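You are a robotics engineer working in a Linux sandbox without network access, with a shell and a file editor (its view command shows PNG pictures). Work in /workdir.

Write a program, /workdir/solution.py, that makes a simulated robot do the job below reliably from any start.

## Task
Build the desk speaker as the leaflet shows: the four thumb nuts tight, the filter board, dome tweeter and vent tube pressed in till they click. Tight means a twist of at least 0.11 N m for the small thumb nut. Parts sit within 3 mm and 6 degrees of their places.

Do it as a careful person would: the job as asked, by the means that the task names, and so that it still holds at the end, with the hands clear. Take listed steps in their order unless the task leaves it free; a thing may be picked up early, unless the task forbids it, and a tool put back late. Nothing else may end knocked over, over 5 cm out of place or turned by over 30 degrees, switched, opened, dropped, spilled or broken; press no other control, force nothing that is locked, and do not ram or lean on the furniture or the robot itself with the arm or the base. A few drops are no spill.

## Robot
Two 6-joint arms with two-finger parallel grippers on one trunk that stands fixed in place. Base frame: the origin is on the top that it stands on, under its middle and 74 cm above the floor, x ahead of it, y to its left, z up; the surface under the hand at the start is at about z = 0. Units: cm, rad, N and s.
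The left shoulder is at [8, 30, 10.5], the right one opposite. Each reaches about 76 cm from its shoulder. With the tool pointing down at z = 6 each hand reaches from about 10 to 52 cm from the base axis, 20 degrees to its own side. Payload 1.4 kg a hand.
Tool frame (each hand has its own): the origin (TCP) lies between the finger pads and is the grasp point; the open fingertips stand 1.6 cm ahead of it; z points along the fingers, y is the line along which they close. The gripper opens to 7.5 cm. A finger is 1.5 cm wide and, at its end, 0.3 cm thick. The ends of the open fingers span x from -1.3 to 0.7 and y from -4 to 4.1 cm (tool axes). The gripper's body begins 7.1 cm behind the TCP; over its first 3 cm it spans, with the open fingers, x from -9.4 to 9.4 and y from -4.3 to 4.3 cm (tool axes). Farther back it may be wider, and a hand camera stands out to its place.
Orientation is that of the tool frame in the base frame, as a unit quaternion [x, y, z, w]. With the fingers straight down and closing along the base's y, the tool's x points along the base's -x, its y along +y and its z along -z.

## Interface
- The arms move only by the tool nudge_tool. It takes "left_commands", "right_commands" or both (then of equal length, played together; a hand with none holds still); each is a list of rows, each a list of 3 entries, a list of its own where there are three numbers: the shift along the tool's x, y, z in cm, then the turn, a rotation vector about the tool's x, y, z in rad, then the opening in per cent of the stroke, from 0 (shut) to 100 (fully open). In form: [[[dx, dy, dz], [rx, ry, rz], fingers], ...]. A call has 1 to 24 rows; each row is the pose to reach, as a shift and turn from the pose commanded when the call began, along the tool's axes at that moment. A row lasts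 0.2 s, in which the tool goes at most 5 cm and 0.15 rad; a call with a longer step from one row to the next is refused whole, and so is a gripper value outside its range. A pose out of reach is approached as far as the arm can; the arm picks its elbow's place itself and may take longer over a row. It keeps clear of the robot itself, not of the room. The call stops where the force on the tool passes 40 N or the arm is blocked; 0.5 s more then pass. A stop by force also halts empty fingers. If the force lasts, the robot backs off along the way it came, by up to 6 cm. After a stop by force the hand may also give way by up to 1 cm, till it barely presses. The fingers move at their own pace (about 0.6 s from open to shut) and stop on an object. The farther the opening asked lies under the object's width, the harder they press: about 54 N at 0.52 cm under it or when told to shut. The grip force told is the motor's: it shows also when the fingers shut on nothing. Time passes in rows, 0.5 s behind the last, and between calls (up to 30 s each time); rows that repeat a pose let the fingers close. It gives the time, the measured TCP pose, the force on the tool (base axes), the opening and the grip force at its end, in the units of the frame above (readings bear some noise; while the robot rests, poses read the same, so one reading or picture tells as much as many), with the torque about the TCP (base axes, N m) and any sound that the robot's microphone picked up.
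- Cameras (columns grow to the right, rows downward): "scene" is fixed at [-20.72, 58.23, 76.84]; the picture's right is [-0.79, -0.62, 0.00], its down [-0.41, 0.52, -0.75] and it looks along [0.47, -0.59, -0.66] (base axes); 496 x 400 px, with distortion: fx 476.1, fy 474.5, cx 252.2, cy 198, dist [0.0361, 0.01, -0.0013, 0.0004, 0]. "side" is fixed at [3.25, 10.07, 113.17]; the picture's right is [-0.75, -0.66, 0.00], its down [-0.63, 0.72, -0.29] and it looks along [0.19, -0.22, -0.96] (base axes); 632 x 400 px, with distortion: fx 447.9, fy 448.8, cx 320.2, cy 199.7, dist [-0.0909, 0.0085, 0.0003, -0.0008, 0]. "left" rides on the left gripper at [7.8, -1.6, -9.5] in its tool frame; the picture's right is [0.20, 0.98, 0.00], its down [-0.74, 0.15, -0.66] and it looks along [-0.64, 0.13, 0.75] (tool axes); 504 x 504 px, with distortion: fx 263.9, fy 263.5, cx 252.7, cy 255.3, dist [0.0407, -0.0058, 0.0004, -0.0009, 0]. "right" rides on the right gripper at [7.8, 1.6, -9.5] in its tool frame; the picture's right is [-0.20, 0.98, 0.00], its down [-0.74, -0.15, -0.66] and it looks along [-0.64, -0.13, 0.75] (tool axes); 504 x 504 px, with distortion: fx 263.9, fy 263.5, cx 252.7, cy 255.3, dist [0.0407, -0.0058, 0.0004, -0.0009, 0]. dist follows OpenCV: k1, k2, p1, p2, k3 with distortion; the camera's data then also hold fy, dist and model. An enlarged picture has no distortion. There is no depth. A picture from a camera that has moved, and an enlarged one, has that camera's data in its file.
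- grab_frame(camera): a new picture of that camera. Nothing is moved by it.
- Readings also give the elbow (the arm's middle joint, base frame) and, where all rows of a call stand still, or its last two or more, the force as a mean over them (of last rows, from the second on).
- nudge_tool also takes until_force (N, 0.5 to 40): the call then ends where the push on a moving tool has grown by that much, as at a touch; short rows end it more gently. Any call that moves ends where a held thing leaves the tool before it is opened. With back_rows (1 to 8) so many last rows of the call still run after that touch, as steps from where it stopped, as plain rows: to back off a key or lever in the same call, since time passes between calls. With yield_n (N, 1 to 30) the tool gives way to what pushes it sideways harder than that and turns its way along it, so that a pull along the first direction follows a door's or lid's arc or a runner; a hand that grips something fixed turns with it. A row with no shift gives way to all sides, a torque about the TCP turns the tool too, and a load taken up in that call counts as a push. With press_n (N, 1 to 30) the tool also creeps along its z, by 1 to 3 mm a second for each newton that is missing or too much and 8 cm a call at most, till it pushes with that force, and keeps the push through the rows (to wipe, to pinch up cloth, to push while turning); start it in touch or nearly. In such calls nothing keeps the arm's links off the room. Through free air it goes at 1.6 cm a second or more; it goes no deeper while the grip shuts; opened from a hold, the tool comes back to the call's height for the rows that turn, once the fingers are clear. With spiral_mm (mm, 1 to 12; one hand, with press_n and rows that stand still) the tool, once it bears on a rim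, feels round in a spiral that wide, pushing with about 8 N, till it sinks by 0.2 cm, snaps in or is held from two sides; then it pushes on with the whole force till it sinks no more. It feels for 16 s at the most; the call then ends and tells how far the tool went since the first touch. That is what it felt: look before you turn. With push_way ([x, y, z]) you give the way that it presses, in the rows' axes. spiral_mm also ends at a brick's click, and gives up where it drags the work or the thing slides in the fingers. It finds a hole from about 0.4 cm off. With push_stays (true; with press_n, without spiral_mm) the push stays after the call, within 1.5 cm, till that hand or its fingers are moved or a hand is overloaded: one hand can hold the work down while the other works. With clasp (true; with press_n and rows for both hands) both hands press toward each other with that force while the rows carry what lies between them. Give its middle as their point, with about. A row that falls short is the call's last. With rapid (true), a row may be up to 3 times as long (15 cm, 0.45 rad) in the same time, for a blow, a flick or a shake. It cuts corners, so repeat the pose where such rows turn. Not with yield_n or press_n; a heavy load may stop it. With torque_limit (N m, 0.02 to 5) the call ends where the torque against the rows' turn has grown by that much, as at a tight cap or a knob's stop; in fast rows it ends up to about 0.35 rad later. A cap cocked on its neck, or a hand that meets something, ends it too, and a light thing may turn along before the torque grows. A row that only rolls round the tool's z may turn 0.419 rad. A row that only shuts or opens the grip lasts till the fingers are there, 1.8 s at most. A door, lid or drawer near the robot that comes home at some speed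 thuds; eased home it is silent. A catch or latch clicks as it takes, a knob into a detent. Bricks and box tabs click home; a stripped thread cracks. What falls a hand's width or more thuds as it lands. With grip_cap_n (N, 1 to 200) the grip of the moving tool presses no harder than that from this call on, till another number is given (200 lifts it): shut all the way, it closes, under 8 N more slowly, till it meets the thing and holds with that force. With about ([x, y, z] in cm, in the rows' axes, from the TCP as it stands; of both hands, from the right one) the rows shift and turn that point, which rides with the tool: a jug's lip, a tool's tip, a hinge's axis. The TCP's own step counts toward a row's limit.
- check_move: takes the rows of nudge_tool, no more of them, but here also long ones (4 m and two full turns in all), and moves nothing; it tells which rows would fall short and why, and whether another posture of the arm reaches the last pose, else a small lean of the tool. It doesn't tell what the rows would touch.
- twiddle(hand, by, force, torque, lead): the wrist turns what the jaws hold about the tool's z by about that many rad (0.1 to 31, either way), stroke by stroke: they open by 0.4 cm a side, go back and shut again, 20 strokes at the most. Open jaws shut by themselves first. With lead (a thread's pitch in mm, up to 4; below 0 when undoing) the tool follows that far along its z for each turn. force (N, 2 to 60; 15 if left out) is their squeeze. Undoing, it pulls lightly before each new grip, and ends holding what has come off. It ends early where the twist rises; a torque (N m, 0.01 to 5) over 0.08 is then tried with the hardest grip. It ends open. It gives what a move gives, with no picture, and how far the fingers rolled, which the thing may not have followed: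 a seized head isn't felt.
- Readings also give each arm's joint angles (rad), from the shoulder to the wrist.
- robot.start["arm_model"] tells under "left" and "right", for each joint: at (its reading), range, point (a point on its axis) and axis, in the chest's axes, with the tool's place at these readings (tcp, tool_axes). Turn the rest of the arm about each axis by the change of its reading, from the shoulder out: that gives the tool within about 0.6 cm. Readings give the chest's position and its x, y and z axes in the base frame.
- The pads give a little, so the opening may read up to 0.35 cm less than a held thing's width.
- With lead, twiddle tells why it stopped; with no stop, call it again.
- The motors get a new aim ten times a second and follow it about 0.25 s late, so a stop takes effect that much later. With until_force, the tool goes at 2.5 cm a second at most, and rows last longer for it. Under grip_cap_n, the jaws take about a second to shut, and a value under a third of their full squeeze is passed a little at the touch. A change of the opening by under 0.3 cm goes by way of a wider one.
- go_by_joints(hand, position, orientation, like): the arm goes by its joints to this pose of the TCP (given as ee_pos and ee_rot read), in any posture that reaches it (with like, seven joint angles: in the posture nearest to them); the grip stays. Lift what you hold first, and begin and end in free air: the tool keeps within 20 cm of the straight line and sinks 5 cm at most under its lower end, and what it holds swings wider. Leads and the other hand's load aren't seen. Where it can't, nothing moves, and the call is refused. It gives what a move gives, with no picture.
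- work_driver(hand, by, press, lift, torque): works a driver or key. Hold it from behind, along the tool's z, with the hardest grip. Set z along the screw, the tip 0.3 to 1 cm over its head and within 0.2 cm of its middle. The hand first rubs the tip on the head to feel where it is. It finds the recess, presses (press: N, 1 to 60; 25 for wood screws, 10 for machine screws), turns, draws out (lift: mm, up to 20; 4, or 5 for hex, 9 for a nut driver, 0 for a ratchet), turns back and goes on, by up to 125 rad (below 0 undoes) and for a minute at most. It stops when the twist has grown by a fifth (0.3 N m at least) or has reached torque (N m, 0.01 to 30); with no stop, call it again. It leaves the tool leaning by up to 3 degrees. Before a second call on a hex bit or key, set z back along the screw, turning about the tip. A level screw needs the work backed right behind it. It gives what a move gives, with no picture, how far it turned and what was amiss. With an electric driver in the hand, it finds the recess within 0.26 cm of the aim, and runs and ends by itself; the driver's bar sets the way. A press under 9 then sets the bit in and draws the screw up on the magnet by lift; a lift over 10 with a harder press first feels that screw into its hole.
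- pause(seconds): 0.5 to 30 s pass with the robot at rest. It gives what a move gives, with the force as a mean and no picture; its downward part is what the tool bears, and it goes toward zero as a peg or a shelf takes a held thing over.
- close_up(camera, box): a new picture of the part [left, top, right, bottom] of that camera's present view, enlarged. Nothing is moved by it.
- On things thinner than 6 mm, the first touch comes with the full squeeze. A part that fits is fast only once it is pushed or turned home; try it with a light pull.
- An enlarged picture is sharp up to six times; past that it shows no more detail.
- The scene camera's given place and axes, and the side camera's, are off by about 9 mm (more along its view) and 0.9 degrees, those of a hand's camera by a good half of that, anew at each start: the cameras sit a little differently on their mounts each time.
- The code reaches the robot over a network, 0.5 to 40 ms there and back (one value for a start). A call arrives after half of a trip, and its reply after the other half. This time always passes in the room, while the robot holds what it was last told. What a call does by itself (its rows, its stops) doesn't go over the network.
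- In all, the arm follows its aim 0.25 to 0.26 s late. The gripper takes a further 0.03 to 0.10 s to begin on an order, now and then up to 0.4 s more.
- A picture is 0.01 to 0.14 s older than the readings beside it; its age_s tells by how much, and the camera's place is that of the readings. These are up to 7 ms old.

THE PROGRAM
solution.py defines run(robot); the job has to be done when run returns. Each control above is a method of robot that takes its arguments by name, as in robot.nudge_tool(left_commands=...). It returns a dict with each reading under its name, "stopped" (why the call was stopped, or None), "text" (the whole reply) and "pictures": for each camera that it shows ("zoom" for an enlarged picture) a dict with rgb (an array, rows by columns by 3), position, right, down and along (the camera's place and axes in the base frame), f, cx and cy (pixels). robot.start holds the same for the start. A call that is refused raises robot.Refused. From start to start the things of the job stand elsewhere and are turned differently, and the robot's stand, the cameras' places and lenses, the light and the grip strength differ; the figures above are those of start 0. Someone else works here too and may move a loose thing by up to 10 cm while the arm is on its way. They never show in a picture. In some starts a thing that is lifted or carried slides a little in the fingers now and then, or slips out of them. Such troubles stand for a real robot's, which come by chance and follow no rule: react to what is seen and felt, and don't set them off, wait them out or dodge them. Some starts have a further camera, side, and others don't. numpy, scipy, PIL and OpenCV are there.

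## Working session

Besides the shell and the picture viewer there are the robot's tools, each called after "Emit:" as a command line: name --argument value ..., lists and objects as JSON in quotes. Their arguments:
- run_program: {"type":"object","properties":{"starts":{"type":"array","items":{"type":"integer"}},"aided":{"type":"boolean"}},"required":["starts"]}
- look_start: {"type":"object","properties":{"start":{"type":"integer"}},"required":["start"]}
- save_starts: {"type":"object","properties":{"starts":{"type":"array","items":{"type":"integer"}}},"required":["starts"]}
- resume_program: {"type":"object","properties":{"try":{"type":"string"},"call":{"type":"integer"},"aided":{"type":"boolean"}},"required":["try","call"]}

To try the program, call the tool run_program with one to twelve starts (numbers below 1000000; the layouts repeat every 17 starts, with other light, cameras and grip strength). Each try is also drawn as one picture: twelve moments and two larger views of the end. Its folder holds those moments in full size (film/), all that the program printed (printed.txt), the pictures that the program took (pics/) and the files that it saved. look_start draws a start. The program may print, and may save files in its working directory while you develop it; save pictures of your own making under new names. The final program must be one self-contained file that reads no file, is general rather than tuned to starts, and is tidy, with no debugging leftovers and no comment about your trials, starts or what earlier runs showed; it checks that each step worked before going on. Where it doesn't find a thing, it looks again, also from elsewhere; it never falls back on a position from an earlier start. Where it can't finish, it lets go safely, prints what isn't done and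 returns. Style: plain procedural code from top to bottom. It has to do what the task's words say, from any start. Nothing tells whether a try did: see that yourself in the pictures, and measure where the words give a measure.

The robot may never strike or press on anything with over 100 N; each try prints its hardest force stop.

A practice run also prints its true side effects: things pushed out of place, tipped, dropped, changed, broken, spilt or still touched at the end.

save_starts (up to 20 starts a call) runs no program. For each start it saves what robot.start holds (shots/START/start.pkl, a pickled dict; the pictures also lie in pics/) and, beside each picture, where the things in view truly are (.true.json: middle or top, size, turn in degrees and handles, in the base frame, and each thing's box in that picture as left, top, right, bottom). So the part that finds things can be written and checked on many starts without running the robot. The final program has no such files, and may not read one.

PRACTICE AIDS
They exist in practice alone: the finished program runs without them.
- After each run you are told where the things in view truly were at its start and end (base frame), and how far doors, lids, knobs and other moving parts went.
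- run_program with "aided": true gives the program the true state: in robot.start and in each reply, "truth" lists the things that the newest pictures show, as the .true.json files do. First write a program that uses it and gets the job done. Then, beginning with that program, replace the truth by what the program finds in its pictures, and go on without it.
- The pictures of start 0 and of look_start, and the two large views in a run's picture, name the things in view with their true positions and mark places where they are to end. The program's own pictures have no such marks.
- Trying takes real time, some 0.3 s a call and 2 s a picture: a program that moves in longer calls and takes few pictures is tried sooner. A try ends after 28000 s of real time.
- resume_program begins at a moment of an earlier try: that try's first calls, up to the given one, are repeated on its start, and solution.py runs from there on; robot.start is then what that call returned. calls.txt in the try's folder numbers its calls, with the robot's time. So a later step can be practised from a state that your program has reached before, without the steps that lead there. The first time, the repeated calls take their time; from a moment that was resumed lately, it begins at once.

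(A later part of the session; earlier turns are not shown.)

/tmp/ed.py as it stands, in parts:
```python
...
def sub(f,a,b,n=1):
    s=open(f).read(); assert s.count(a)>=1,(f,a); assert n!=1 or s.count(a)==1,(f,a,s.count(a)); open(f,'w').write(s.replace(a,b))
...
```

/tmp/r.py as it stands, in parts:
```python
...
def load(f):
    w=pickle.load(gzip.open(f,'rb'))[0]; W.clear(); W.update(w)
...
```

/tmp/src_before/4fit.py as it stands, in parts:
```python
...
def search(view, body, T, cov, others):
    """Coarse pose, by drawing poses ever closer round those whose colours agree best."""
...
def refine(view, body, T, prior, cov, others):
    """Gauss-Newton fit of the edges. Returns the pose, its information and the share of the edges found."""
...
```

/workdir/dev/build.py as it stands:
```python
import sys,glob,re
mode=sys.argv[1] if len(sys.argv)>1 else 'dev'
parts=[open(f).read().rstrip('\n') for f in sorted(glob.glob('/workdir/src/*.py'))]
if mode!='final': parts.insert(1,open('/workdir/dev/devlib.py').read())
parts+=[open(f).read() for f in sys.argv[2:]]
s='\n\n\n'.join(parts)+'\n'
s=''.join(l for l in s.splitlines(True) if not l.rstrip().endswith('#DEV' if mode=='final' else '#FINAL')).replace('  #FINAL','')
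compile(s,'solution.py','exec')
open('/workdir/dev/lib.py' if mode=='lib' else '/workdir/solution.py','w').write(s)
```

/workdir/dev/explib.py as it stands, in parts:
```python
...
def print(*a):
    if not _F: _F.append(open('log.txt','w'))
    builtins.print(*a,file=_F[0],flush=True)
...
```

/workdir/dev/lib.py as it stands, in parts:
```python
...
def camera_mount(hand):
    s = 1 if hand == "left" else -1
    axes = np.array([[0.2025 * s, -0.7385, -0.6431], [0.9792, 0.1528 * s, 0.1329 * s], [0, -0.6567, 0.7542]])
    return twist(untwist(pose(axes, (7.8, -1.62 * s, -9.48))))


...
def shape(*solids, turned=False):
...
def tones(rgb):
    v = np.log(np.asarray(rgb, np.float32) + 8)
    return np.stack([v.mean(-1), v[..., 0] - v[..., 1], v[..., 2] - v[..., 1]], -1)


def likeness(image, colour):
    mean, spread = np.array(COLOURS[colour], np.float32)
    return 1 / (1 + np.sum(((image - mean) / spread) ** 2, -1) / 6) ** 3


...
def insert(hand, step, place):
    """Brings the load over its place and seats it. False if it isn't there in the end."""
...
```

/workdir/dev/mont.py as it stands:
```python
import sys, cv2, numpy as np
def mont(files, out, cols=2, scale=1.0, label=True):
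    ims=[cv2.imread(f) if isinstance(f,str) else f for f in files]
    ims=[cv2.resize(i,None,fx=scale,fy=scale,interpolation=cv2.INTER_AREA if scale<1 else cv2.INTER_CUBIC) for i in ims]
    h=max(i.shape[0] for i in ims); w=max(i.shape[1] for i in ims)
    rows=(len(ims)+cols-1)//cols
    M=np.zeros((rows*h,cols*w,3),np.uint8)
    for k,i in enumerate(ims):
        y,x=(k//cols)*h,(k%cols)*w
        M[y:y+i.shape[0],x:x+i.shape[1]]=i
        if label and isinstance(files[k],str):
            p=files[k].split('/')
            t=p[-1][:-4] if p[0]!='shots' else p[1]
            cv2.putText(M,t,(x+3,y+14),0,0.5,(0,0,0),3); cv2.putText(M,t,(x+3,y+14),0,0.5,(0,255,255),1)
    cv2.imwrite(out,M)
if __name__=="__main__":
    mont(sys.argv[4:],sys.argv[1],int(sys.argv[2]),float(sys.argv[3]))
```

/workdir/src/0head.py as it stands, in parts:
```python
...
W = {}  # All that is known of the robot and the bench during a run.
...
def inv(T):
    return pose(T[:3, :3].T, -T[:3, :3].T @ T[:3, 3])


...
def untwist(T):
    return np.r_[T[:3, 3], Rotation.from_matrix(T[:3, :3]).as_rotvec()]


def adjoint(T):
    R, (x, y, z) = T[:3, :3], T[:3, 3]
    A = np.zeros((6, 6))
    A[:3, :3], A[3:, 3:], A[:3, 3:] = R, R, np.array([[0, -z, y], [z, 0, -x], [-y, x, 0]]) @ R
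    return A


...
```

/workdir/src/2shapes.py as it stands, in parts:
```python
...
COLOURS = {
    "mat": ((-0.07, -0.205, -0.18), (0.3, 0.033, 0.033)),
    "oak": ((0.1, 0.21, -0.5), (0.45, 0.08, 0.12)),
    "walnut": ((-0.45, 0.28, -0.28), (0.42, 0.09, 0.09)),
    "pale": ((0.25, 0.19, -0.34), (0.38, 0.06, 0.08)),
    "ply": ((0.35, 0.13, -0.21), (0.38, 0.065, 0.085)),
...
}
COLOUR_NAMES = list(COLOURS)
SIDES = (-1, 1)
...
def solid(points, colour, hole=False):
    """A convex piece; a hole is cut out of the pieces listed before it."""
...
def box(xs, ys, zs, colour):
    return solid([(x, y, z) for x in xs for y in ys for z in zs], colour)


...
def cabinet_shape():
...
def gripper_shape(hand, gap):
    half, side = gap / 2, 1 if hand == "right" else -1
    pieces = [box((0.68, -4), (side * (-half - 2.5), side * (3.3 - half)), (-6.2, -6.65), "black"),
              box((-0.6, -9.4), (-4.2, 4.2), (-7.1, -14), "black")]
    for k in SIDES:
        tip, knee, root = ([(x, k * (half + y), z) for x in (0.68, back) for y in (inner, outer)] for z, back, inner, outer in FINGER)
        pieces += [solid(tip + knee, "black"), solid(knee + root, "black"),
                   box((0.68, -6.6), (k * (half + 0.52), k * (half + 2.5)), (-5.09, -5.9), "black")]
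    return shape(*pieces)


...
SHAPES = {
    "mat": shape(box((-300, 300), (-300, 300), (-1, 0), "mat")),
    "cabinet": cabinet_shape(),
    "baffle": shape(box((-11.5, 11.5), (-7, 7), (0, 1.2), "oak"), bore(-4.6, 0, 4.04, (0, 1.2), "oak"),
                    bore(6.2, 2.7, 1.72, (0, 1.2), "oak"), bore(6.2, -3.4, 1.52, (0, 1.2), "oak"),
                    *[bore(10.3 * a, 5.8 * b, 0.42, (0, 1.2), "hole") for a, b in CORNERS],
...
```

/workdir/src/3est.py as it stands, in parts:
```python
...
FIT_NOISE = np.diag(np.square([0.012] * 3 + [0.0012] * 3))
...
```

```bash
cd /workdir; grep -H "gripper" runs/01[4-7]_start*/log.txt | sed 's/runs.//; s/.log.txt//' | awk '{printf "%s %s %s sh %s col %s blur %s ", $1,$3,$4,$7,$9,$11; for(i=13;i<=NF;i++) printf "%s ", $i; print ""}' | awk '{k=$1; sub(/:.*/,"",k); if(k!=p){printf "\n%s ",k; p=k}; printf "| %s %s ", substr($2,1,1), $5; for(i=10;i<=13;i++) printf "%s ", $i}' | cut -c1-250; echo; cat src/4fit*
```

```text
014_start51 | l 0.51 [-0.5 0.33 0.77] [-0. | l 0.62 [-0.02 0.02 0.01] [0.2 | r 0.30 [ 0.94 0.18 -0.47] | r 0.62 [ 0.92 0.19 -0.65] 
014_start52 | l 0.36 [-0.36 0.34 0.3 ] | l 0.39 [-0.01 0. -0.02] [0.1 | r 0.41 [-0.53 -0.97 0.58] [ | r 0.43 [-0.04 -0.03 -0. ] 
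014_start55 | l 0.37 [ 0.26 -0.36 0.06] | l 0.34 [-0.03 0.02 0.02] [0.1 | r 0.39 [-0.85 -0.27 0.62] [ | r 0.54 [-0.03 -0.02 -0.02] [ 
014_start57 | l 0.39 [-0.08 0.46 0.74] [ | l 0.34 [-0.03 0.01 0.01] [0.2 | r 0.51 [-0.54 -0.06 0.09] [-0. | r 0.57 [-0.06 -0.02 -0.02] [0.1 
014_start58 | l 0.48 [-0.76 0.54 0.61] [ | l 0.45 [ 0. 0.02 -0.01] | r 0.46 [-0.5 -0.13 0.87] [ | r 0.54 [-0.02 0. 0.01] [ 
014_start59 | l 0.18 [ 1. -0.12 -0.23] | l 0.26 [ 1.11 -0.53 -0.54] | r 0.43 [0.61 0.4 0.05] [ | r 0.44 [-0.05 -0.02 -0. ] 
014_start60 | l 0.41 [ 0.05 -0.05 0.19] | l 0.28 [-0.02 0.01 -0. ] | r 0.15 [-0.1 0.53 0.12] [-0.3 | r 0.15 [-0.06 0.24 0.27] [0.2 | l 0.34 [ 0.05 -0.04 0.19] | l 0.31 [-0.01 0.01 0. ] | r 0.15 [-0.12 0.54 0.13] [-0.3 | r 0.19 [-0.08 0.24 0.27] [0.2 
014_start61 | l 0.40 [-0.53 -0.69 0.23] [ | l 0.45 [ 0. -0.02 -0.02] | r 0.28 [-0.04 0.26 0.39] [-0.3 | r 0.25 [-0.38 -0.02 0.76] [-0.4 
014_start62 | l 0.47 [-0.33 -0.11 -0.06] [ | l 0.39 [-0.03 0.02 -0. ] | r 0.27 [0.18 0.79 0.62] [-0.4 | r 0.21 [0.15 0.54 0.5 ] | l 0.49 [-0.32 -0.11 -0.06] [ | l 0.43 [ 0. 0.01 -0.03] | r 0.32 [ 0.75 0.55 -0.27] | r 0.32 [-0.01 -0.06 -0.02] [ 
014_start63 | l 0.28 [ 0.71 -0.5 0.11] | l 0.41 [ 0.6 -0.44 0.01] | r 0.30 [0.18 0.24 0.32] [-0.4 | r 0.48 [0.17 0.15 0.2 ] 
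014_start66 | l 0.46 [-0.17 -0.2 -0.21] [-0.1 | l 0.38 [-0.03 0.02 -0.01] [-0. | r 0.30 [-0.38 -0.38 0.02] [-0.9 | r 0.34 [-0.57 -0.5 0.35] [-0.4 
014_start67 | l 0.44 [ 0.36 0.15 -0.08] | l 0.57 [-0.03 0.01 -0.01] [0. | r 0.40 [0.03 0.01 0.55] [-0.1 | r 0.51 [-0.01 -0. -0.01] [-0.2 
015_start19 | l 0.21 [-0.4 -0.32 0.51] [ | l 0.26 [0.37 0.02 0.24] [0.3 | r 0.44 [-0.74 0.28 1.04] [ | r 0.56 [-0. 0. 0.] [0. 
015_start30 | l 0.17 [-0.25 -0.04 0.68] [ | l 0.22 [-0.81 -0. 0.7 ] | r 0.38 [-0.15 -0.28 0.2 ] | r 0.20 [-0.04 -0.02 -0.02] [ 
015_start36 | l 0.22 [-0.36 0.29 0.9 ] | l 0.40 [ 0.34 0.5 -0.16] | r 0.31 [-0.16 -0.1 0.47] [-0.2 | r 0.45 [-0.06 -0.02 -0.01] [ 
015_start47 | l 0.14 [ 0.05 -0.98 0.62] | l 0.22 [ 0.45 -0.6 0.35] | r 0.41 [-0.33 -0.69 -0.5 ] | r 0.20 [-0. 0.01 0. ] 
015_start54 | l 0.47 [-0.65 -0.5 -0.07] [-0. | l 0.54 [-0.03 0. 0.01] [0.1 | r 0.26 [ 0.06 -0.07 0.1 | r 0.61 [-0.27 -0.19 -0.04] [ 
015_start56 | l 0.45 [-0.4 -0.32 -0.19] [ | l 0.38 [-0.03 0.03 0. ] | r 0.50 [-0.02 0. 0.44] [-0.2 | r 0.47 [-0.04 -0.02 -0.02] [ 
015_start65 | l 0.43 [ 0.83 0.25 -0.46] | l 0.53 [-0.03 0.04 -0. ] | r 0.35 [-0.28 -0.16 -0.07] [-0.5 | r 0.45 [-0.03 -0.07 -0.02] [ 
015_start68 | l 0.48 [ 0.06 0.18 -0.05] | l 0.55 [-0.07 0.04 -0.01] [-0. | r 0.41 [-0.32 0.61 0.04] [-0.1 | r 0.65 [-0.05 0.01 -0.02] [-0.2 
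015_start72 | l 0.44 [-0.72 -0.18 0.27] [ | l 0.33 [-0.03 0.01 -0.04] [-0.3 | r 0.34 [-0.31 -0.1 0.03] [-0. | r 0.37 [-0. -0.04 -0. ] 
015_start75 | l 0.51 [-0.13 0.83 -0.1 ] | l 0.56 [-0.03 0.01 -0. ] | r 0.47 [-0.01 -0.32 0.09] [0. | r 0.64 [-0.07 -0.03 -0. ] 
015_start77 | l 0.29 [-0.75 0.23 0.62] [ | l 0.55 [-0.72 0.25 0.33] [0.4 | r 0.25 [-0.68 0.2 0.95] [ | r 0.38 [-0.86 0.22 1.07] [ 
015_start78 | l 0.38 [-0.23 -0.7 0.06] [0.6 | l 0.31 [-0.02 0.01 0.02] [-0.1 | r 0.41 [ 0.07 0.29 -0.14] | r 0.43 [-0.04 -0.01 -0.01] [0.2 
017_start101 | l 0.21 [-0.22 0.69 -0.09] [ | l 0.26 [-0.02 1.02 0.26] [ | r 0.22 [-0.44 -0.22 0.31] [-0.1 | r 0.27 [-0.72 -0.57 0.66] [-0.2 
017_start104 | l 0.33 [-0.28 0.4 0.5 ] | l 0.22 [-0. 0.03 0.02] [ | r 0.30 [-0.43 0.03 0.27] [-0.2 | r 0.58 [-0.49 0. 0.03] [0.1 
017_start85 | l 0.50 [-0.37 -0.23 0.77] [-0.2 | l 0.49 [-0.04 0.02 0.02] [ | r 0.26 [ 0. -0.28 0.15] | r 0.68 [-0.11 -0.33 -0.46] [ 
017_start86 | l 0.22 [ 0.68 -0.01 -0.14] | l 0.29 [0.58 0.12 0.05] [-0. | r 0.24 [-0.16 1.01 0.14] [-0.6 | r 0.22 [-0.23 0.81 0.49] [-0.6 
017_start87 | l 0.25 [ 0.27 -0.32 0.3 | l 0.35 [ 0.43 -0.18 0.06] | r 0.20 [-0.53 -0.09 0.47] [-0.6 | r 0.64 [-0.56 -0.12 -0.46] [-0.3 
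017_start88 | l 0.46 [ 0.16 -0.1 -0.11] | l 0.49 [-0.03 0.02 -0.01] [-0.1 | r 0.47 [-0.98 -0.65 0.24] [ | r 0.63 [-0.05 -0.01 -0.01] [-0.1 
017_start89 | l 0.33 [ 0.43 -0.2 -0.1 | l 0.37 [-0.02 -0.02 0.02] [-0.1 | r 0.41 [0.11 0.15 0.04] [-0.2 | r 0.50 [-0.06 0. -0.01] [-0.1 
017_start90 | l 0.39 [-0.3 0.08 -0.2 ] | l 0.23 [-0.03 0.02 -0.03] [-0.1 | r 0.31 [ 0.1 -0.12 0.18] | r 0.27 [ 0.03 -0.05 -0.02] | l 0.45 [-0.35 0.1 -0.05] [0.4 | l 0.57 [-0.04 0.03 -0.01] [-0. | r 0.26 [ 0.17 -0.15 0.15] | r 0.36 [-0.91 -0.55 1.26] 
017_start92 | l 0.44 [ 0.27 -0.03 -0.69] | l 0.36 [-0.06 0.03 -0.01] [-0.1 | r 0.33 [-0.2 -0.12 0.21] [-0.3 | r 0.34 [-0.04 -0.03 -0.01] [ 
017_start94 | l 0.31 [-0.81 -0.01 0.52] [ | l 0.30 [-0.04 0.03 -0. ] | r 0.26 [ 0.06 -0.25 -0.1 | r 0.18 [-0.08 -0.28 0.15] [-0. 
017_start95 | l 0.47 [ 0.36 -0.25 -0.4 | l 0.37 [ 0.01 -0. -0.02] | r 0.30 [-0.72 -0.08 -0.02] [-0.5 | r 0.44 [-1.22 -0.22 0.59] [-0.2 
017_start98 | l 0.14 [ 0.38 -0.28 0.51] | l 0.21 [-0.25 -0.2 0.32] [0.3 | r 0.33 [ 0.24 -0.23 0.03] | r 0.41 [-0.02 0.01 -0.01] [-0.2 

# ---------------------------------------------------------------- fitting a shape to a picture

def cast(scene, rays):
    """Depth, colour and index of what the camera's rays meet first; scene lists (shape, pose in the camera)."""
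    depth, colour, which = np.full(len(rays), 1e4), np.zeros(len(rays), int), np.full(len(rays), -1)
    unit = rays / np.linalg.norm(rays, axis=1)[:, None]
    for n, (body, T) in enumerate(scene):
        centre = apply(T, body["middle"])
        near = np.nonzero(centre @ centre - np.maximum(unit @ centre, 0) ** 2 < body["radius"] ** 2)[0]
        if not len(near):
            continue
        normals = body["planes"][:, :3]
        slope = (rays[near] @ T[:3, :3]).astype(np.float32) @ normals.T + np.float32(1e-9)
        t = -(normals @ inv(T)[:3, 3] + body["planes"][:, 3]).astype(np.float32) / slope
        enter = np.maximum.reduceat(np.where(slope < 0, t, -1e4), body["starts"], axis=1)
        leave = np.minimum.reduceat(np.where(slope > 0, t, 1e4), body["starts"], axis=1)
        tint = np.tile(body["colour"], (len(near), 1))
        for h in np.nonzero(body["hole"])[0]:
            first, last = enter[:, h:h + 1], leave[:, h:h + 1]
            inside = (first < last) & (enter[:, :h] > first - 0.01) & (enter[:, :h] < last) & ~body["hole"][:h]
            enter[:, :h] = np.where(inside, last + 0.005, enter[:, :h])
            tint[:, :h][inside] = body["colour"][h]
        enter[(enter >= leave) | (enter < 0) | body["hole"]] = 1e4
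        nearest = np.arange(len(near)), enter.argmin(1)
        front = enter[nearest] < depth[near]
        depth[near[front]], colour[near[front]], which[near[front]] = enter[nearest][front], tint[nearest][front], n
    return depth, colour, which


def tones(rgb):
    v = np.log(np.asarray(rgb, np.float32) + 8)
    return np.stack([v.mean(-1), v[..., 0] - v[..., 1], v[..., 2] - v[..., 1]], -1)


def likeness(image, colour):
    mean, spread = np.array(COLOURS[colour], np.float32)
    return 1 / (1 + np.sum(((image - mean) / spread) ** 2, -1) / 6) ** 3


def colour_map(view, colour):
    if colour not in view["maps"]:
        view["maps"][colour] = likeness(view["image"], colour)
    return view["maps"][colour]


def lookup(image, uv):
    return cv2.remap(image, np.ascontiguousarray(uv, np.float32), None, cv2.INTER_LINEAR)


def project(view, points):
    return points[..., :2] / np.maximum(points[..., 2:], 0.1) * view["focal"] + view["centre"]


def rays_of(view, uv):
    return np.c_[(uv - view["centre"]) / view["focal"], np.ones(len(uv))]


def in_view(view, uv, margin):
    return np.all((uv > margin) & (uv < view["size"] - 1 - margin), -1)


def flow(view, T, points):
    """Motion of the body's points in the picture for a small shift and turn of the body in its own axes."""
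    p = apply(T, points)
    J = np.zeros((len(p), 2, 3))
    J[:, [0, 1], [0, 1]], J[:, :, 2] = view["focal"] / p[:, 2:], -view["focal"] * p[:, :2] / p[:, 2:] ** 2
    J = J @ T[:3, :3]
    return np.concatenate([J, np.cross(points[:, None], J)], 2)


def outline(view, body, T, others, count):
    """Points on the visible edges of a body, their normals in the picture and the colours at both sides."""
    a, b = body["points"][body["ends"][:, 0]], body["points"][body["ends"][:, 1]]
    facing = np.einsum("ijk,ik->ij", body["faces"], inv(T)[:3, 3] - a) > 0
    edge = (facing[:, 0] != facing[:, 1]) | (np.sum(body["faces"][:, 0] * body["faces"][:, 1], 1) < 0.8)
    edge &= (apply(T, a)[:, 2] > 1) & (apply(T, b)[:, 2] > 1)
    a, b = a[edge], b[edge]
    along = project(view, apply(T, b)) - project(view, apply(T, a))
    length = np.minimum(np.linalg.norm(along, axis=1), 1200) + 1e-6
    marks = np.arange(0.5, length.sum(), max(2.0, length.sum() / count))
    k = np.searchsorted(np.cumsum(length), marks)
    points = a[k] + ((np.cumsum(length)[k] - marks) / length[k])[:, None] * (b - a)[k]
    z, uv = apply(T, points)[:, 2], project(view, apply(T, points))
    normal = along[k, ::-1] * [1, -1] / (np.linalg.norm(along[k], axis=1)[:, None] + 1e-9)
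    scene = [(body, T)] + others
    keep = np.nonzero(in_view(view, uv, 5))[0]
    keep = keep[cast(scene, rays_of(view, uv[keep]))[0] > z[keep] - 0.06]
    beside = np.vstack([uv[keep] - 2 * normal[keep], uv[keep] + 2 * normal[keep]])
    depth, colour, which = (v.reshape(2, -1) for v in cast(scene, rays_of(view, beside)))
    z, step = z[keep], 2 * z[keep] / view["focal"][0]
    shows = (colour[0] != colour[1]) | (np.abs(np.sum(z / depth, 0) - 2) * z > 0.5 * step)
    good = shows & np.any(which == 0, 0) & np.all((which == 0) | (depth > z - 3 * step), 0)
    return points[keep[good]], uv[keep[good]], normal[keep[good]], colour[:, good]


def colour_scores(view, body, T, others, shifts, reach):
    """How well the colours at both sides of the edges agree, for each small change of the pose."""
    points, uv, normal, _ = outline(view, body, T, others, 500)
    if len(uv) < 8:
        return np.full(len(shifts), -4.0)
    probes = np.vstack([uv - reach * normal, uv + reach * normal])
    colours = cast([(body, T)] + others, rays_of(view, probes))[1]
    J = np.tile(flow(view, T, points), (2, 1, 1)).astype(np.float32)
    places = probes.astype(np.float32) + np.einsum("nia,ka->kni", J, shifts.astype(np.float32), optimize=True)
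    scores = [np.log(0.03 + lookup(colour_map(view, COLOUR_NAMES[c]), places[:, colours == c])).sum(1) for c in np.unique(colours)]
    return sum(scores) / len(probes)


def blur_of(view, body, T, cov):
    """By how many pixels the body may be off."""
    J = flow(view, T, body["middle"] + np.vstack([np.eye(3), -np.eye(3)]) * body["radius"] * 0.3)
    return np.sqrt(np.median(np.einsum("nia,ab,nib->n", J, cov, J)))


def search(view, body, T, cov, others):
    """Coarse pose, by drawing poses ever closer round those whose colours agree best."""
    x, spread, weights = np.zeros(6), cov, np.linspace(1, 0.05, 25) ** 2
    scale = view["focal"][0] / max(apply(T, body["middle"])[2], 3)
    for turn in range(6):
        shifts = W["rng"].standard_normal((1500 if turn < 2 else 500, 6)) @ np.linalg.cholesky(spread).T
        reach = np.clip(0.4 * blur_of(view, body, T, spread), 2, max(2, min(0.45, body["radius"] / 6) * scale))
        draws = x + shifts
        scores = 60 * colour_scores(view, body, T @ twist(x), others, shifts, reach) - 0.5 * np.sum(draws @ np.linalg.inv(cov) * draws, 1)
        best = draws[np.argsort(-scores)[:25]]
        x, spread = weights @ best / weights.sum(), 0.8 * np.cov(best.T, aweights=weights) + 0.12 * spread
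    return T @ twist(x)


def edge_candidates(view, uv, normal, colours):
    """Offsets along each normal where an edge shows, and how much it looks like the expected one."""
    line = uv[:, None] + np.arange(-13, 14)[None, :, None] * normal[:, None]
    rgb = sum(lookup(view["smooth"], line + k * normal[:, None, ::-1] * [1, -1]) for k in (-1, 0, 1)) / 3
    profile, change = tones(rgb) - view["balance"], rgb[:, 4:-2] - rgb[:, 2:-4]
    step = np.sqrt(change.mean(2) ** 2 + 2 * (change[..., 0] - change[..., 1]) ** 2 + (change[..., 2] - change[..., 1]) ** 2)
    power = 1 / (1 + (0.08 * (rgb[:, 3:-3].mean(2) + 25) / (step + 1e-6)) ** 2)
    for side, beside in zip(colours, (profile[:, :-6], profile[:, 6:])):
        for c in np.unique(side):
            power[side == c] *= 0.1 + likeness(beside[side == c], COLOUR_NAMES[c]) ** 0.5
    before, middle, after = step[:, :-2], step[:, 1:-1], step[:, 2:]
    peak = (middle >= before) & (middle > after)
    offsets = np.arange(-9, 10) + 0.5 * (before - after) / np.minimum(before - 2 * middle + after, -1e-6)
    return np.where(peak, offsets, 99), power[:, 1:-1] * peak


def refine(view, body, T, prior, cov, others):
    """Gauss-Newton fit of the edges. Returns the pose, its information and the share of the edges found."""
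    belief = np.linalg.inv(cov)
    for span in (9, 5, 3, 2):
        points, uv, normal, colours = outline(view, body, T, others, 1600)
        if len(uv) < 8:
            return T, np.zeros((6, 6)), 0.0
        offsets, power = edge_candidates(view, uv, normal, colours)
        J = np.einsum("ni,nia->na", normal, flow(view, T, points)) * [1, 1, 1, 1, 1, not body["turned"]]
        x, gap = np.zeros(6), untwist(inv(prior) @ T)
        for width in np.geomspace(span, span / 2, 4):
            error = offsets - (J @ x)[:, None]
            weight = power / (1 + (error / width) ** 2) ** 2
            chosen = np.arange(len(uv)), weight.argmax(1)
            w = weight[chosen] * min(1, 40 / (weight[chosen].sum() + 1e-9)) / max(0.7, width / 2) ** 2
            information = (J.T * w) @ J
            x = x + np.linalg.solve(information + belief, J.T @ (w * error[chosen]) - belief @ (gap + x))
        T = T @ twist(x)
    return T, information, float(np.mean(weight[chosen] > 0.12))


def agreement(view, body, T, others):
    """The share of a body that is in sight, how many pixels that is, and the shares of them in its colours and in those behind it."""
    corners = apply(T, body["points"])
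    if corners[:, 2].max() < 2:
        return 0, 0, 0, 0
    corners = project(view, corners[corners[:, 2] > 1])
    low, high = np.clip(corners.min(0), -300, 800), np.clip(corners.max(0), -300, 800)
    uv = np.stack(np.meshgrid(*np.linspace(low, high, 24).T), -1).reshape(-1, 2)
    uv = uv[cast([(body, T)], rays_of(view, uv))[2] == 0]
    _, colours, which = cast([(body, T)] + others, rays_of(view, uv))
    seen = (which == 0) & in_view(view, uv, 2)
    if not seen.any():
        return 0, 0, 0, 0
    pixels = lookup(view["image"], uv[None, seen])[0]
    like = np.array([likeness(pixels, name) for name in COLOUR_NAMES])
    own, behind = (like[c, np.arange(len(pixels))] for c in (colours[seen], cast(others, rays_of(view, uv[seen]))[1]))
    area = seen.sum() * np.prod(high - low) / 23 ** 2
    return seen.mean(), area, np.mean(own > np.maximum(0.04, like[0])), np.mean(behind > np.maximum(0.04, own))
```

```bash
cd /workdir; ls runs/017_start90/f0* | head -8; python3 dev/mont.py /tmp/a.png 4 0.75 runs/017_start90/f005.jpg runs/017_start90/f006.jpg runs/017_start90/f007.jpg runs/017_start90/f008.jpg runs/017_start90/f021.jpg runs/017_start90/f022.jpg runs/017_start90/f023.jpg runs/017_start90/f024.jpg
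```

```text
runs/017_start90/f005.jpg
runs/017_start90/f006.jpg
runs/017_start90/f007.jpg
runs/017_start90/f008.jpg
runs/017_start90/f021.jpg
runs/017_start90/f022.jpg
runs/017_start90/f023.jpg
runs/017_start90/f024.jpg
```

View /tmp/a.png

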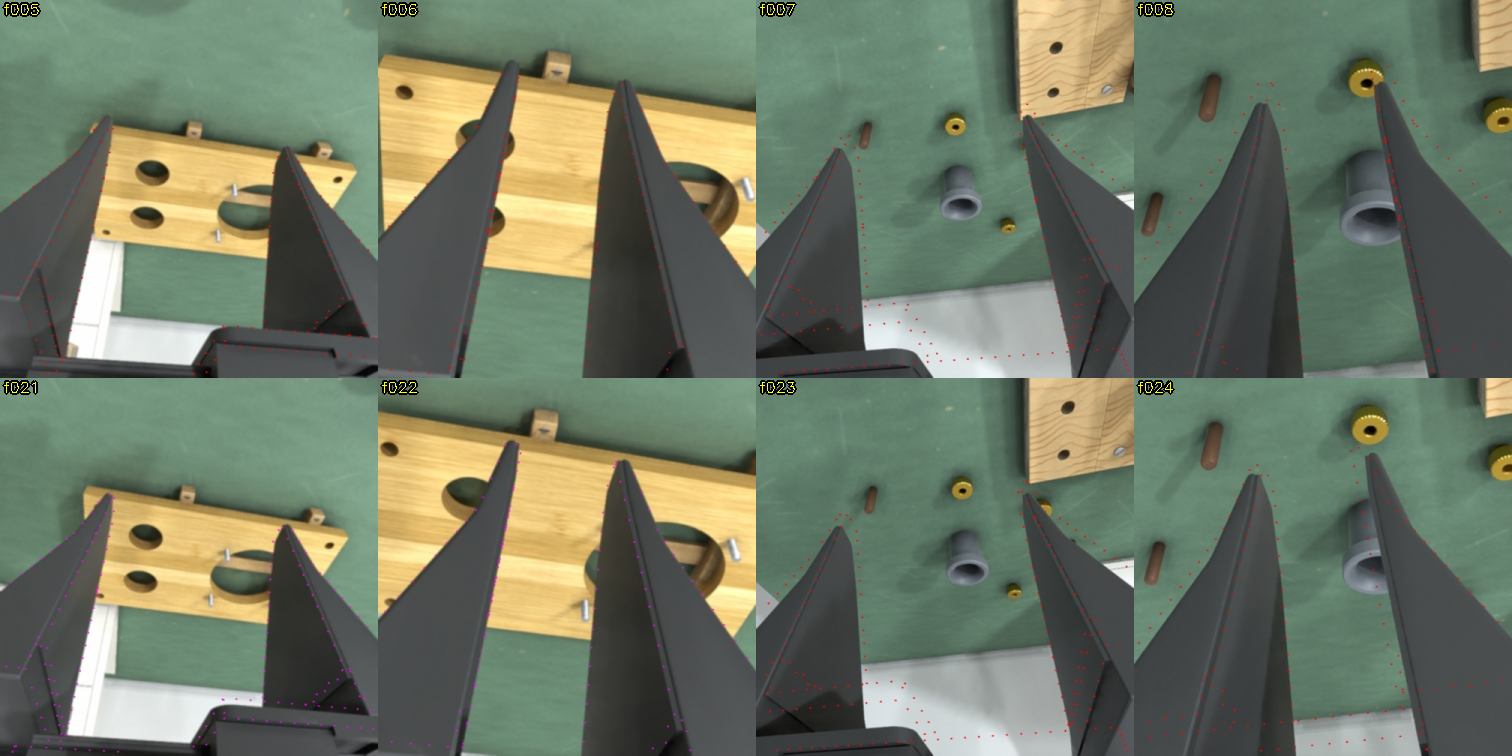

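```bash
cd /workdir; ls dev; cat /tmp/pic.py; ls runs; ls runs/017_start90/pics | head -20; grep -ln "fits.pkl" dev/* /tmp/*.py
```

```text
all.py
build.py
cal.pkl
data.py
devlib.py
e1.py
e2.py
e3.py
est.py
explib.py
fake.py
go.sh
kin.py
lib.py
mod.py
mont.py
sum.sh
truth.py
v
views.pkl
vis.py
# pic.py out cols run:pic ... : montage of the program's pictures by DEV pic number
import sys,glob,cv2,numpy as np
ims=[]
for a in sys.argv[2:]:
    r,n=a.split(':'); fs=sorted(f for f in glob.glob(f'/workdir/runs/{r}/pics/*.png') if not f.split('/')[-1].startswith('000_'))
    im=cv2.imread(fs[int(n)-1]); s=500/max(im.shape[:2]); im=cv2.resize(im,None,fx=s,fy=s,interpolation=cv2.INTER_AREA); c=np.zeros((500,500,3),np.uint8); c[:im.shape[0],:im.shape[1]]=im
    cv2.putText(c,a[4:],(3,18),0,.6,(0,255,255),2); ims.append(c)
k=int(sys.argv[1]); ims+=[ims[0]*0]*(-len(ims)%k)
cv2.imwrite('/tmp/a.png',np.vstack([np.hstack(ims[i:i+k]) for i in range(0,len(ims),k)]))
002_start0
003_start3
004_start20
004_start3
004_start37
005_start20
005_start3
005_start37
006_start0
006_start11
006_start4
006_start6
007_start0
007_start13
007_start4
007_start9
008_start3
009_start3
010_start0
010_start11
010_start14
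010_start3
010_start4
010_start6
011_start6
012_start0
012_start1
012_start10
012_start12
012_start14
012_start3
012_start4
012_start5
012_start7
012_start8
013_start11
013_start5
013_start6
013_start7
014_start51
014_start52
014_start55
014_start57
014_start58
014_start59
014_start60
014_start61
014_start62
014_start63
014_start66
014_start67
015_start19
015_start30
015_start36
015_start47
015_start54
015_start56
015_start65
015_start68
015_start72
015_start75
015_start77
015_start78
016_start3
016_start4
016_start5
017_start101
017_start104
017_start85
017_start86
017_start87
017_start88
017_start89
017_start90
017_start92
017_start94
017_start95
017_start98
000_left.json
000_left.png
000_right.json
000_right.png
000_scene.json
000_scene.png
000_side.json
000_side.png
002_scene.json
002_scene.png
003_side.json
003_side.png
005_left.json
005_left.png
007_right.json
007_right.png
012_zoom.json
012_zoom.png
014_zoom.json
014_zoom.png
dev/devlib.py
dev/lib.py
/tmp/d.pygrep: dev/v: Is a directory
```

```bash
cd /workdir; python3 dev/build.py lib; cat > /tmp/fd.py <<'E'
import sys,glob,pickle,cv2,numpy as np,json
out=[]
for r in sorted(glob.glob('/workdir/runs/01[2457]_start*')):
    try: fits=pickle.load(open(r+'/fits.pkl','rb'))
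    except Exception as e: continue
    fs=sorted(f for f in glob.glob(r+'/pics/*.png') if not f.split('/')[-1].startswith('000_'))
    for f in fits:
        if f['kind']=='gripper':
            fn=fs[f['pic']-1]; j=json.load(open(fn[:-4]+'.json'))
            out.append(dict(run=r.split('/')[-1],fn=fn,j=j,hand=f['camera'],gap=f['body'][1],balance=f['balance'],fitted=f['fitted'],share=f['share'],T=f['T'],cov=f['cov']))
pickle.dump(out,open('/tmp/fingers.pkl','wb')); print(len(out)); print(out[0]['j'], out[0]['gap'], out[0]['cov'].round(4))
E
python3 /tmp/fd.py
```

```text
200
{'position': [25.83, 28.35, 23.17], 'right': [-0.203, 0.979, -0.0136], 'down': [0.7111, 0.157, 0.6854], 'along': [0.6732, 0.1294, -0.7281], 'f': 412.6, 'cx': 262.5, 'cy': 222.0, 'age_s': 0.042} 7.5 [[ 2.063e-01 -2.250e-02 -1.273e-01  0.000e+00  5.000e-04 -1.000e-04]
 [-2.250e-02  1.023e-01  2.630e-02 -5.000e-04 -0.000e+00 -4.000e-04]
 [-1.273e-01  2.630e-02  2.468e-01  1.000e-04  4.000e-04  0.000e+00]
 [ 0.000e+00 -5.000e-04  1.000e-04  1.000e-04  0.000e+00 -0.000e+00]
 [ 5.000e-04 -0.000e+00  4.000e-04  0.000e+00  1.000e-04  0.000e+00]
 [-1.000e-04 -4.000e-04  0.000e+00 -0.000e+00  0.000e+00  1.000e-04]]
```

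```bash
cd /workdir; cat > /tmp/ff.py <<'E'
import sys,pickle,time; sys.path.insert(0,'/workdir/dev')
import lib; from lib import *
lib.note=lambda *a:None
D=pickle.load(open('/tmp/fingers.pkl','rb'))
def view_of(d):
    rgb=cv2.imread(d['fn'])[:,:,::-1]; smooth=cv2.GaussianBlur(rgb.astype(np.float32),(0,0),0.7); j=d['j']
    return dict(smooth=smooth,image=(tones(smooth)-d['balance']).astype(np.float32),balance=d['balance'],focal=np.array([j['f']]*2),centre=np.array([j['cx'],j['cy']]),size=np.array(rgb.shape[1::-1]),maps={})
if __name__=='__main__':
    ims=[]
    for d in D[3::7][:20]:
        v=view_of(d); m=likeness(v['image'],'black')
        ims.append(cv2.resize(np.dstack([m*255]*3).clip(0,255).astype(np.uint8)//2+v['smooth'][:,:,::-1].astype(np.uint8)//2,(300,300)))
    cv2.imwrite('/tmp/a.png',np.vstack([np.hstack(ims[i:i+5]) for i in range(0,20,5)]))
E
python3 /tmp/ff.py
```

```text
(no output)
```

View /tmp/a.png

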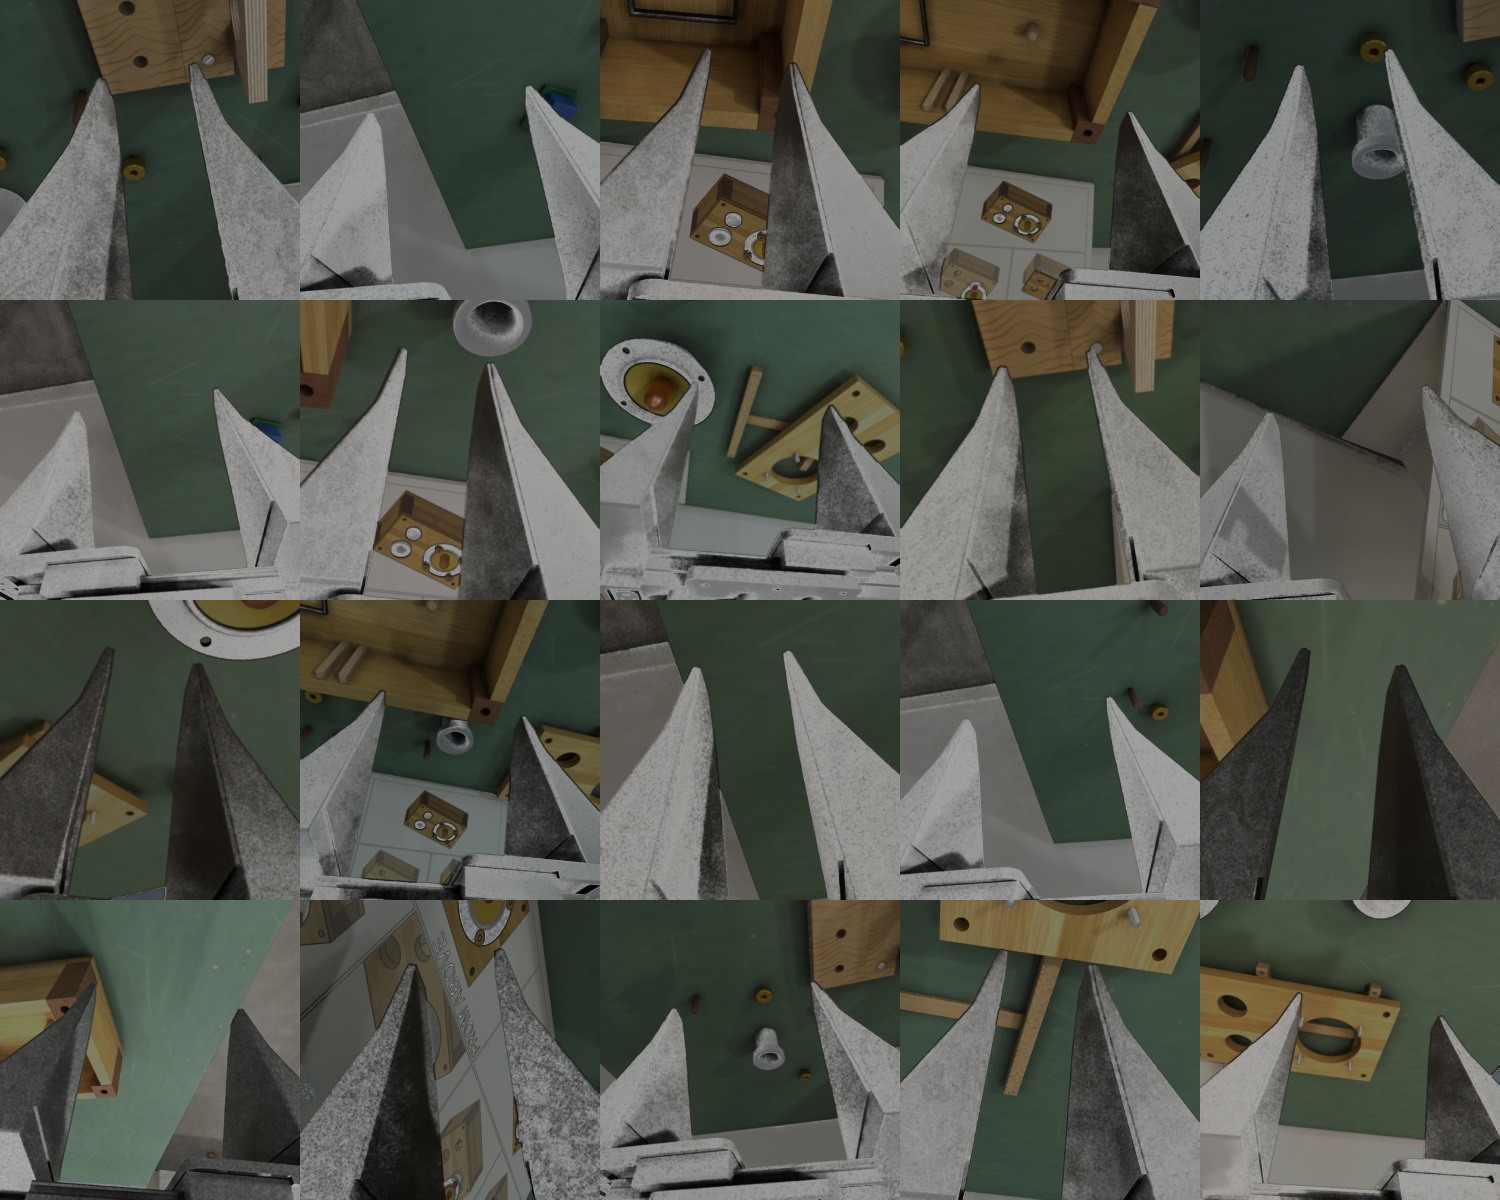

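```bash
cd /workdir; cat /tmp/ed.py; cp -r src /tmp/src_017; cat > /tmp/e1.py <<'E'
import sys; sys.path.insert(0,'/tmp')
from ed import *
sub('2shapes.py','COLOUR_NAMES = list(COLOURS)','COLOUR_NAMES = [*COLOURS, "finger", "backdrop"]')
sub('2shapes.py','''(-6.2, -6.65), "black"),
              box((-0.6, -9.4), (-4.2, 4.2), (-7.1, -14), "black")]''','''(-6.2, -6.65), "finger"),
              box((-0.6, -9.4), (-4.2, 4.2), (-7.1, -14), "finger")]''')
sub('2shapes.py','''[solid(tip + knee, "black"), solid(knee + root, "black"),''','''[solid(tip + knee, "finger"), solid(knee + root, "finger"),''')
sub('2shapes.py','''(-5.09, -5.9), "black")]''','''(-5.09, -5.9), "finger")]''')
sub('2shapes.py','''    "cabinet": cabinet_shape(),''','''    "backdrop": shape(box((-300, 300), (-300, 300), (100, 101), "backdrop")),
    "cabinet": cabinet_shape(),''')
sub('4fit.py','''def likeness(image, colour):
''','''def likeness(image, colour):
    """How well pixels match a colour, from 0 to 1. A finger is darker and duller than whatever is behind it."""
    if colour not in COLOURS:
        vivid = np.tanh(2.5 * (image[..., 0] + 3 * np.hypot(image[..., 1], image[..., 2] + 0.02) + 0.15))
        return (1 + vivid) / 2 if colour == "backdrop" else (1 - vivid) / 2
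''')
E
python3 /tmp/e1.py; python3 dev/build.py lib; cat > /tmp/ff2.py <<'E'
import sys; sys.path.insert(0,'/tmp')
from ff import *
W['rng']=np.random.default_rng(0)
others=[(SHAPES['backdrop'],np.eye(4))]
res=[]; t=time.time()
sel=D[int(sys.argv[1])::int(sys.argv[2])]
for d in sel:
    v=view_of(d); body=gripper_shape(d['hand'],d['gap']); T=inv(camera_mount(d['hand']))
    A=adjoint(camera_mount(d['hand'])); cov=A@np.diag(np.square([.3,.3,.6,.007,.007,.007]))@A.T+FIT_NOISE
    r=[]
    for k in range(3):
        s=search(v,body,T,2*cov,others); f,info,share=refine(v,body,s,T,cov,others); r.append((share,f))
    res.append((d,r))
    print(d['run'],d['hand'][0],round(d['gap'],1),'old %.2f'%d['share'],' '.join('%.2f'%x[0] for x in r), untwist(inv(T)@max(r,key=lambda x:x[0])[1])[:3], untwist(inv(T)@d['fitted'])[:3],flush=True)
print(time.time()-t)
pickle.dump(res,open(f'/tmp/ff{sys.argv[1]}.pkl','wb'))
E
(OMP_NUM_THREADS=1 python3 /tmp/ff2.py 0 4 > /tmp/o0 & OMP_NUM_THREADS=1 python3 /tmp/ff2.py 3 4 > /tmp/o1; wait); paste /tmp/o0 /tmp/o1 | sed 's/_start/_/g' | cut -c1-200
```

```text
import re
def sub(f,a,b,n=1):
    s=open(f).read(); assert s.count(a)>=1,(f,a); assert n!=1 or s.count(a)==1,(f,a,s.count(a)); open(f,'w').write(s.replace(a,b))
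def func(f,name,new):
    s=open(f).read(); m=re.search(r'^def '+name+r'\(.*?(?=^\S|\Z)',s[s.index('def '+name+'('):][:0]+s,flags=0) if False else None
    i=s.index('def '+name+'('); m=re.search(r'\n\n\n(?=\S)',s[i:]); j=i+m.start() if m else len(s.rstrip('\n'))
    open(f,'w').write(s[:i]+new.strip('\n')+s[j:])Traceback (most recent call last):
  File "/tmp/e1.py", line 3, in <module>
    sub('2shapes.py','COLOUR_NAMES = list(COLOURS)','COLOUR_NAMES = [*COLOURS, "finger", "backdrop"]')
    ~~~^^^^^^^^^^^^^^^^^^^^^^^^^^^^^^^^^^^^^^^^^^^^^^^^^^^^^^^^^^^^^^^^^^^^^^^^^^^^^^^^^^^^^^^^^^^^^^^
  File "/tmp/ed.py", line 3, in sub
    s=open(f).read(); assert s.count(a)>=1,(f,a); assert n!=1 or s.count(a)==1,(f,a,s.count(a)); open(f,'w').write(s.replace(a,b))
      ~~~~^^^
FileNotFoundError: [Errno 2] No such file or directory: '2shapes.py'
Traceback (most recent call last):
  File "/tmp/ff2.py", line 4, in <module>
    others=[(SHAPES['backdrop'],np.eye(4))]
             ~~~~~~^^^^^^^^^^^^
KeyError: 'backdrop'
Traceback (most recent call last):
  File "/tmp/ff2.py", line 4, in <module>
    others=[(SHAPES['backdrop'],np.eye(4))]
             ~~~~~~^^^^^^^^^^^^
KeyError: 'backdrop'
```

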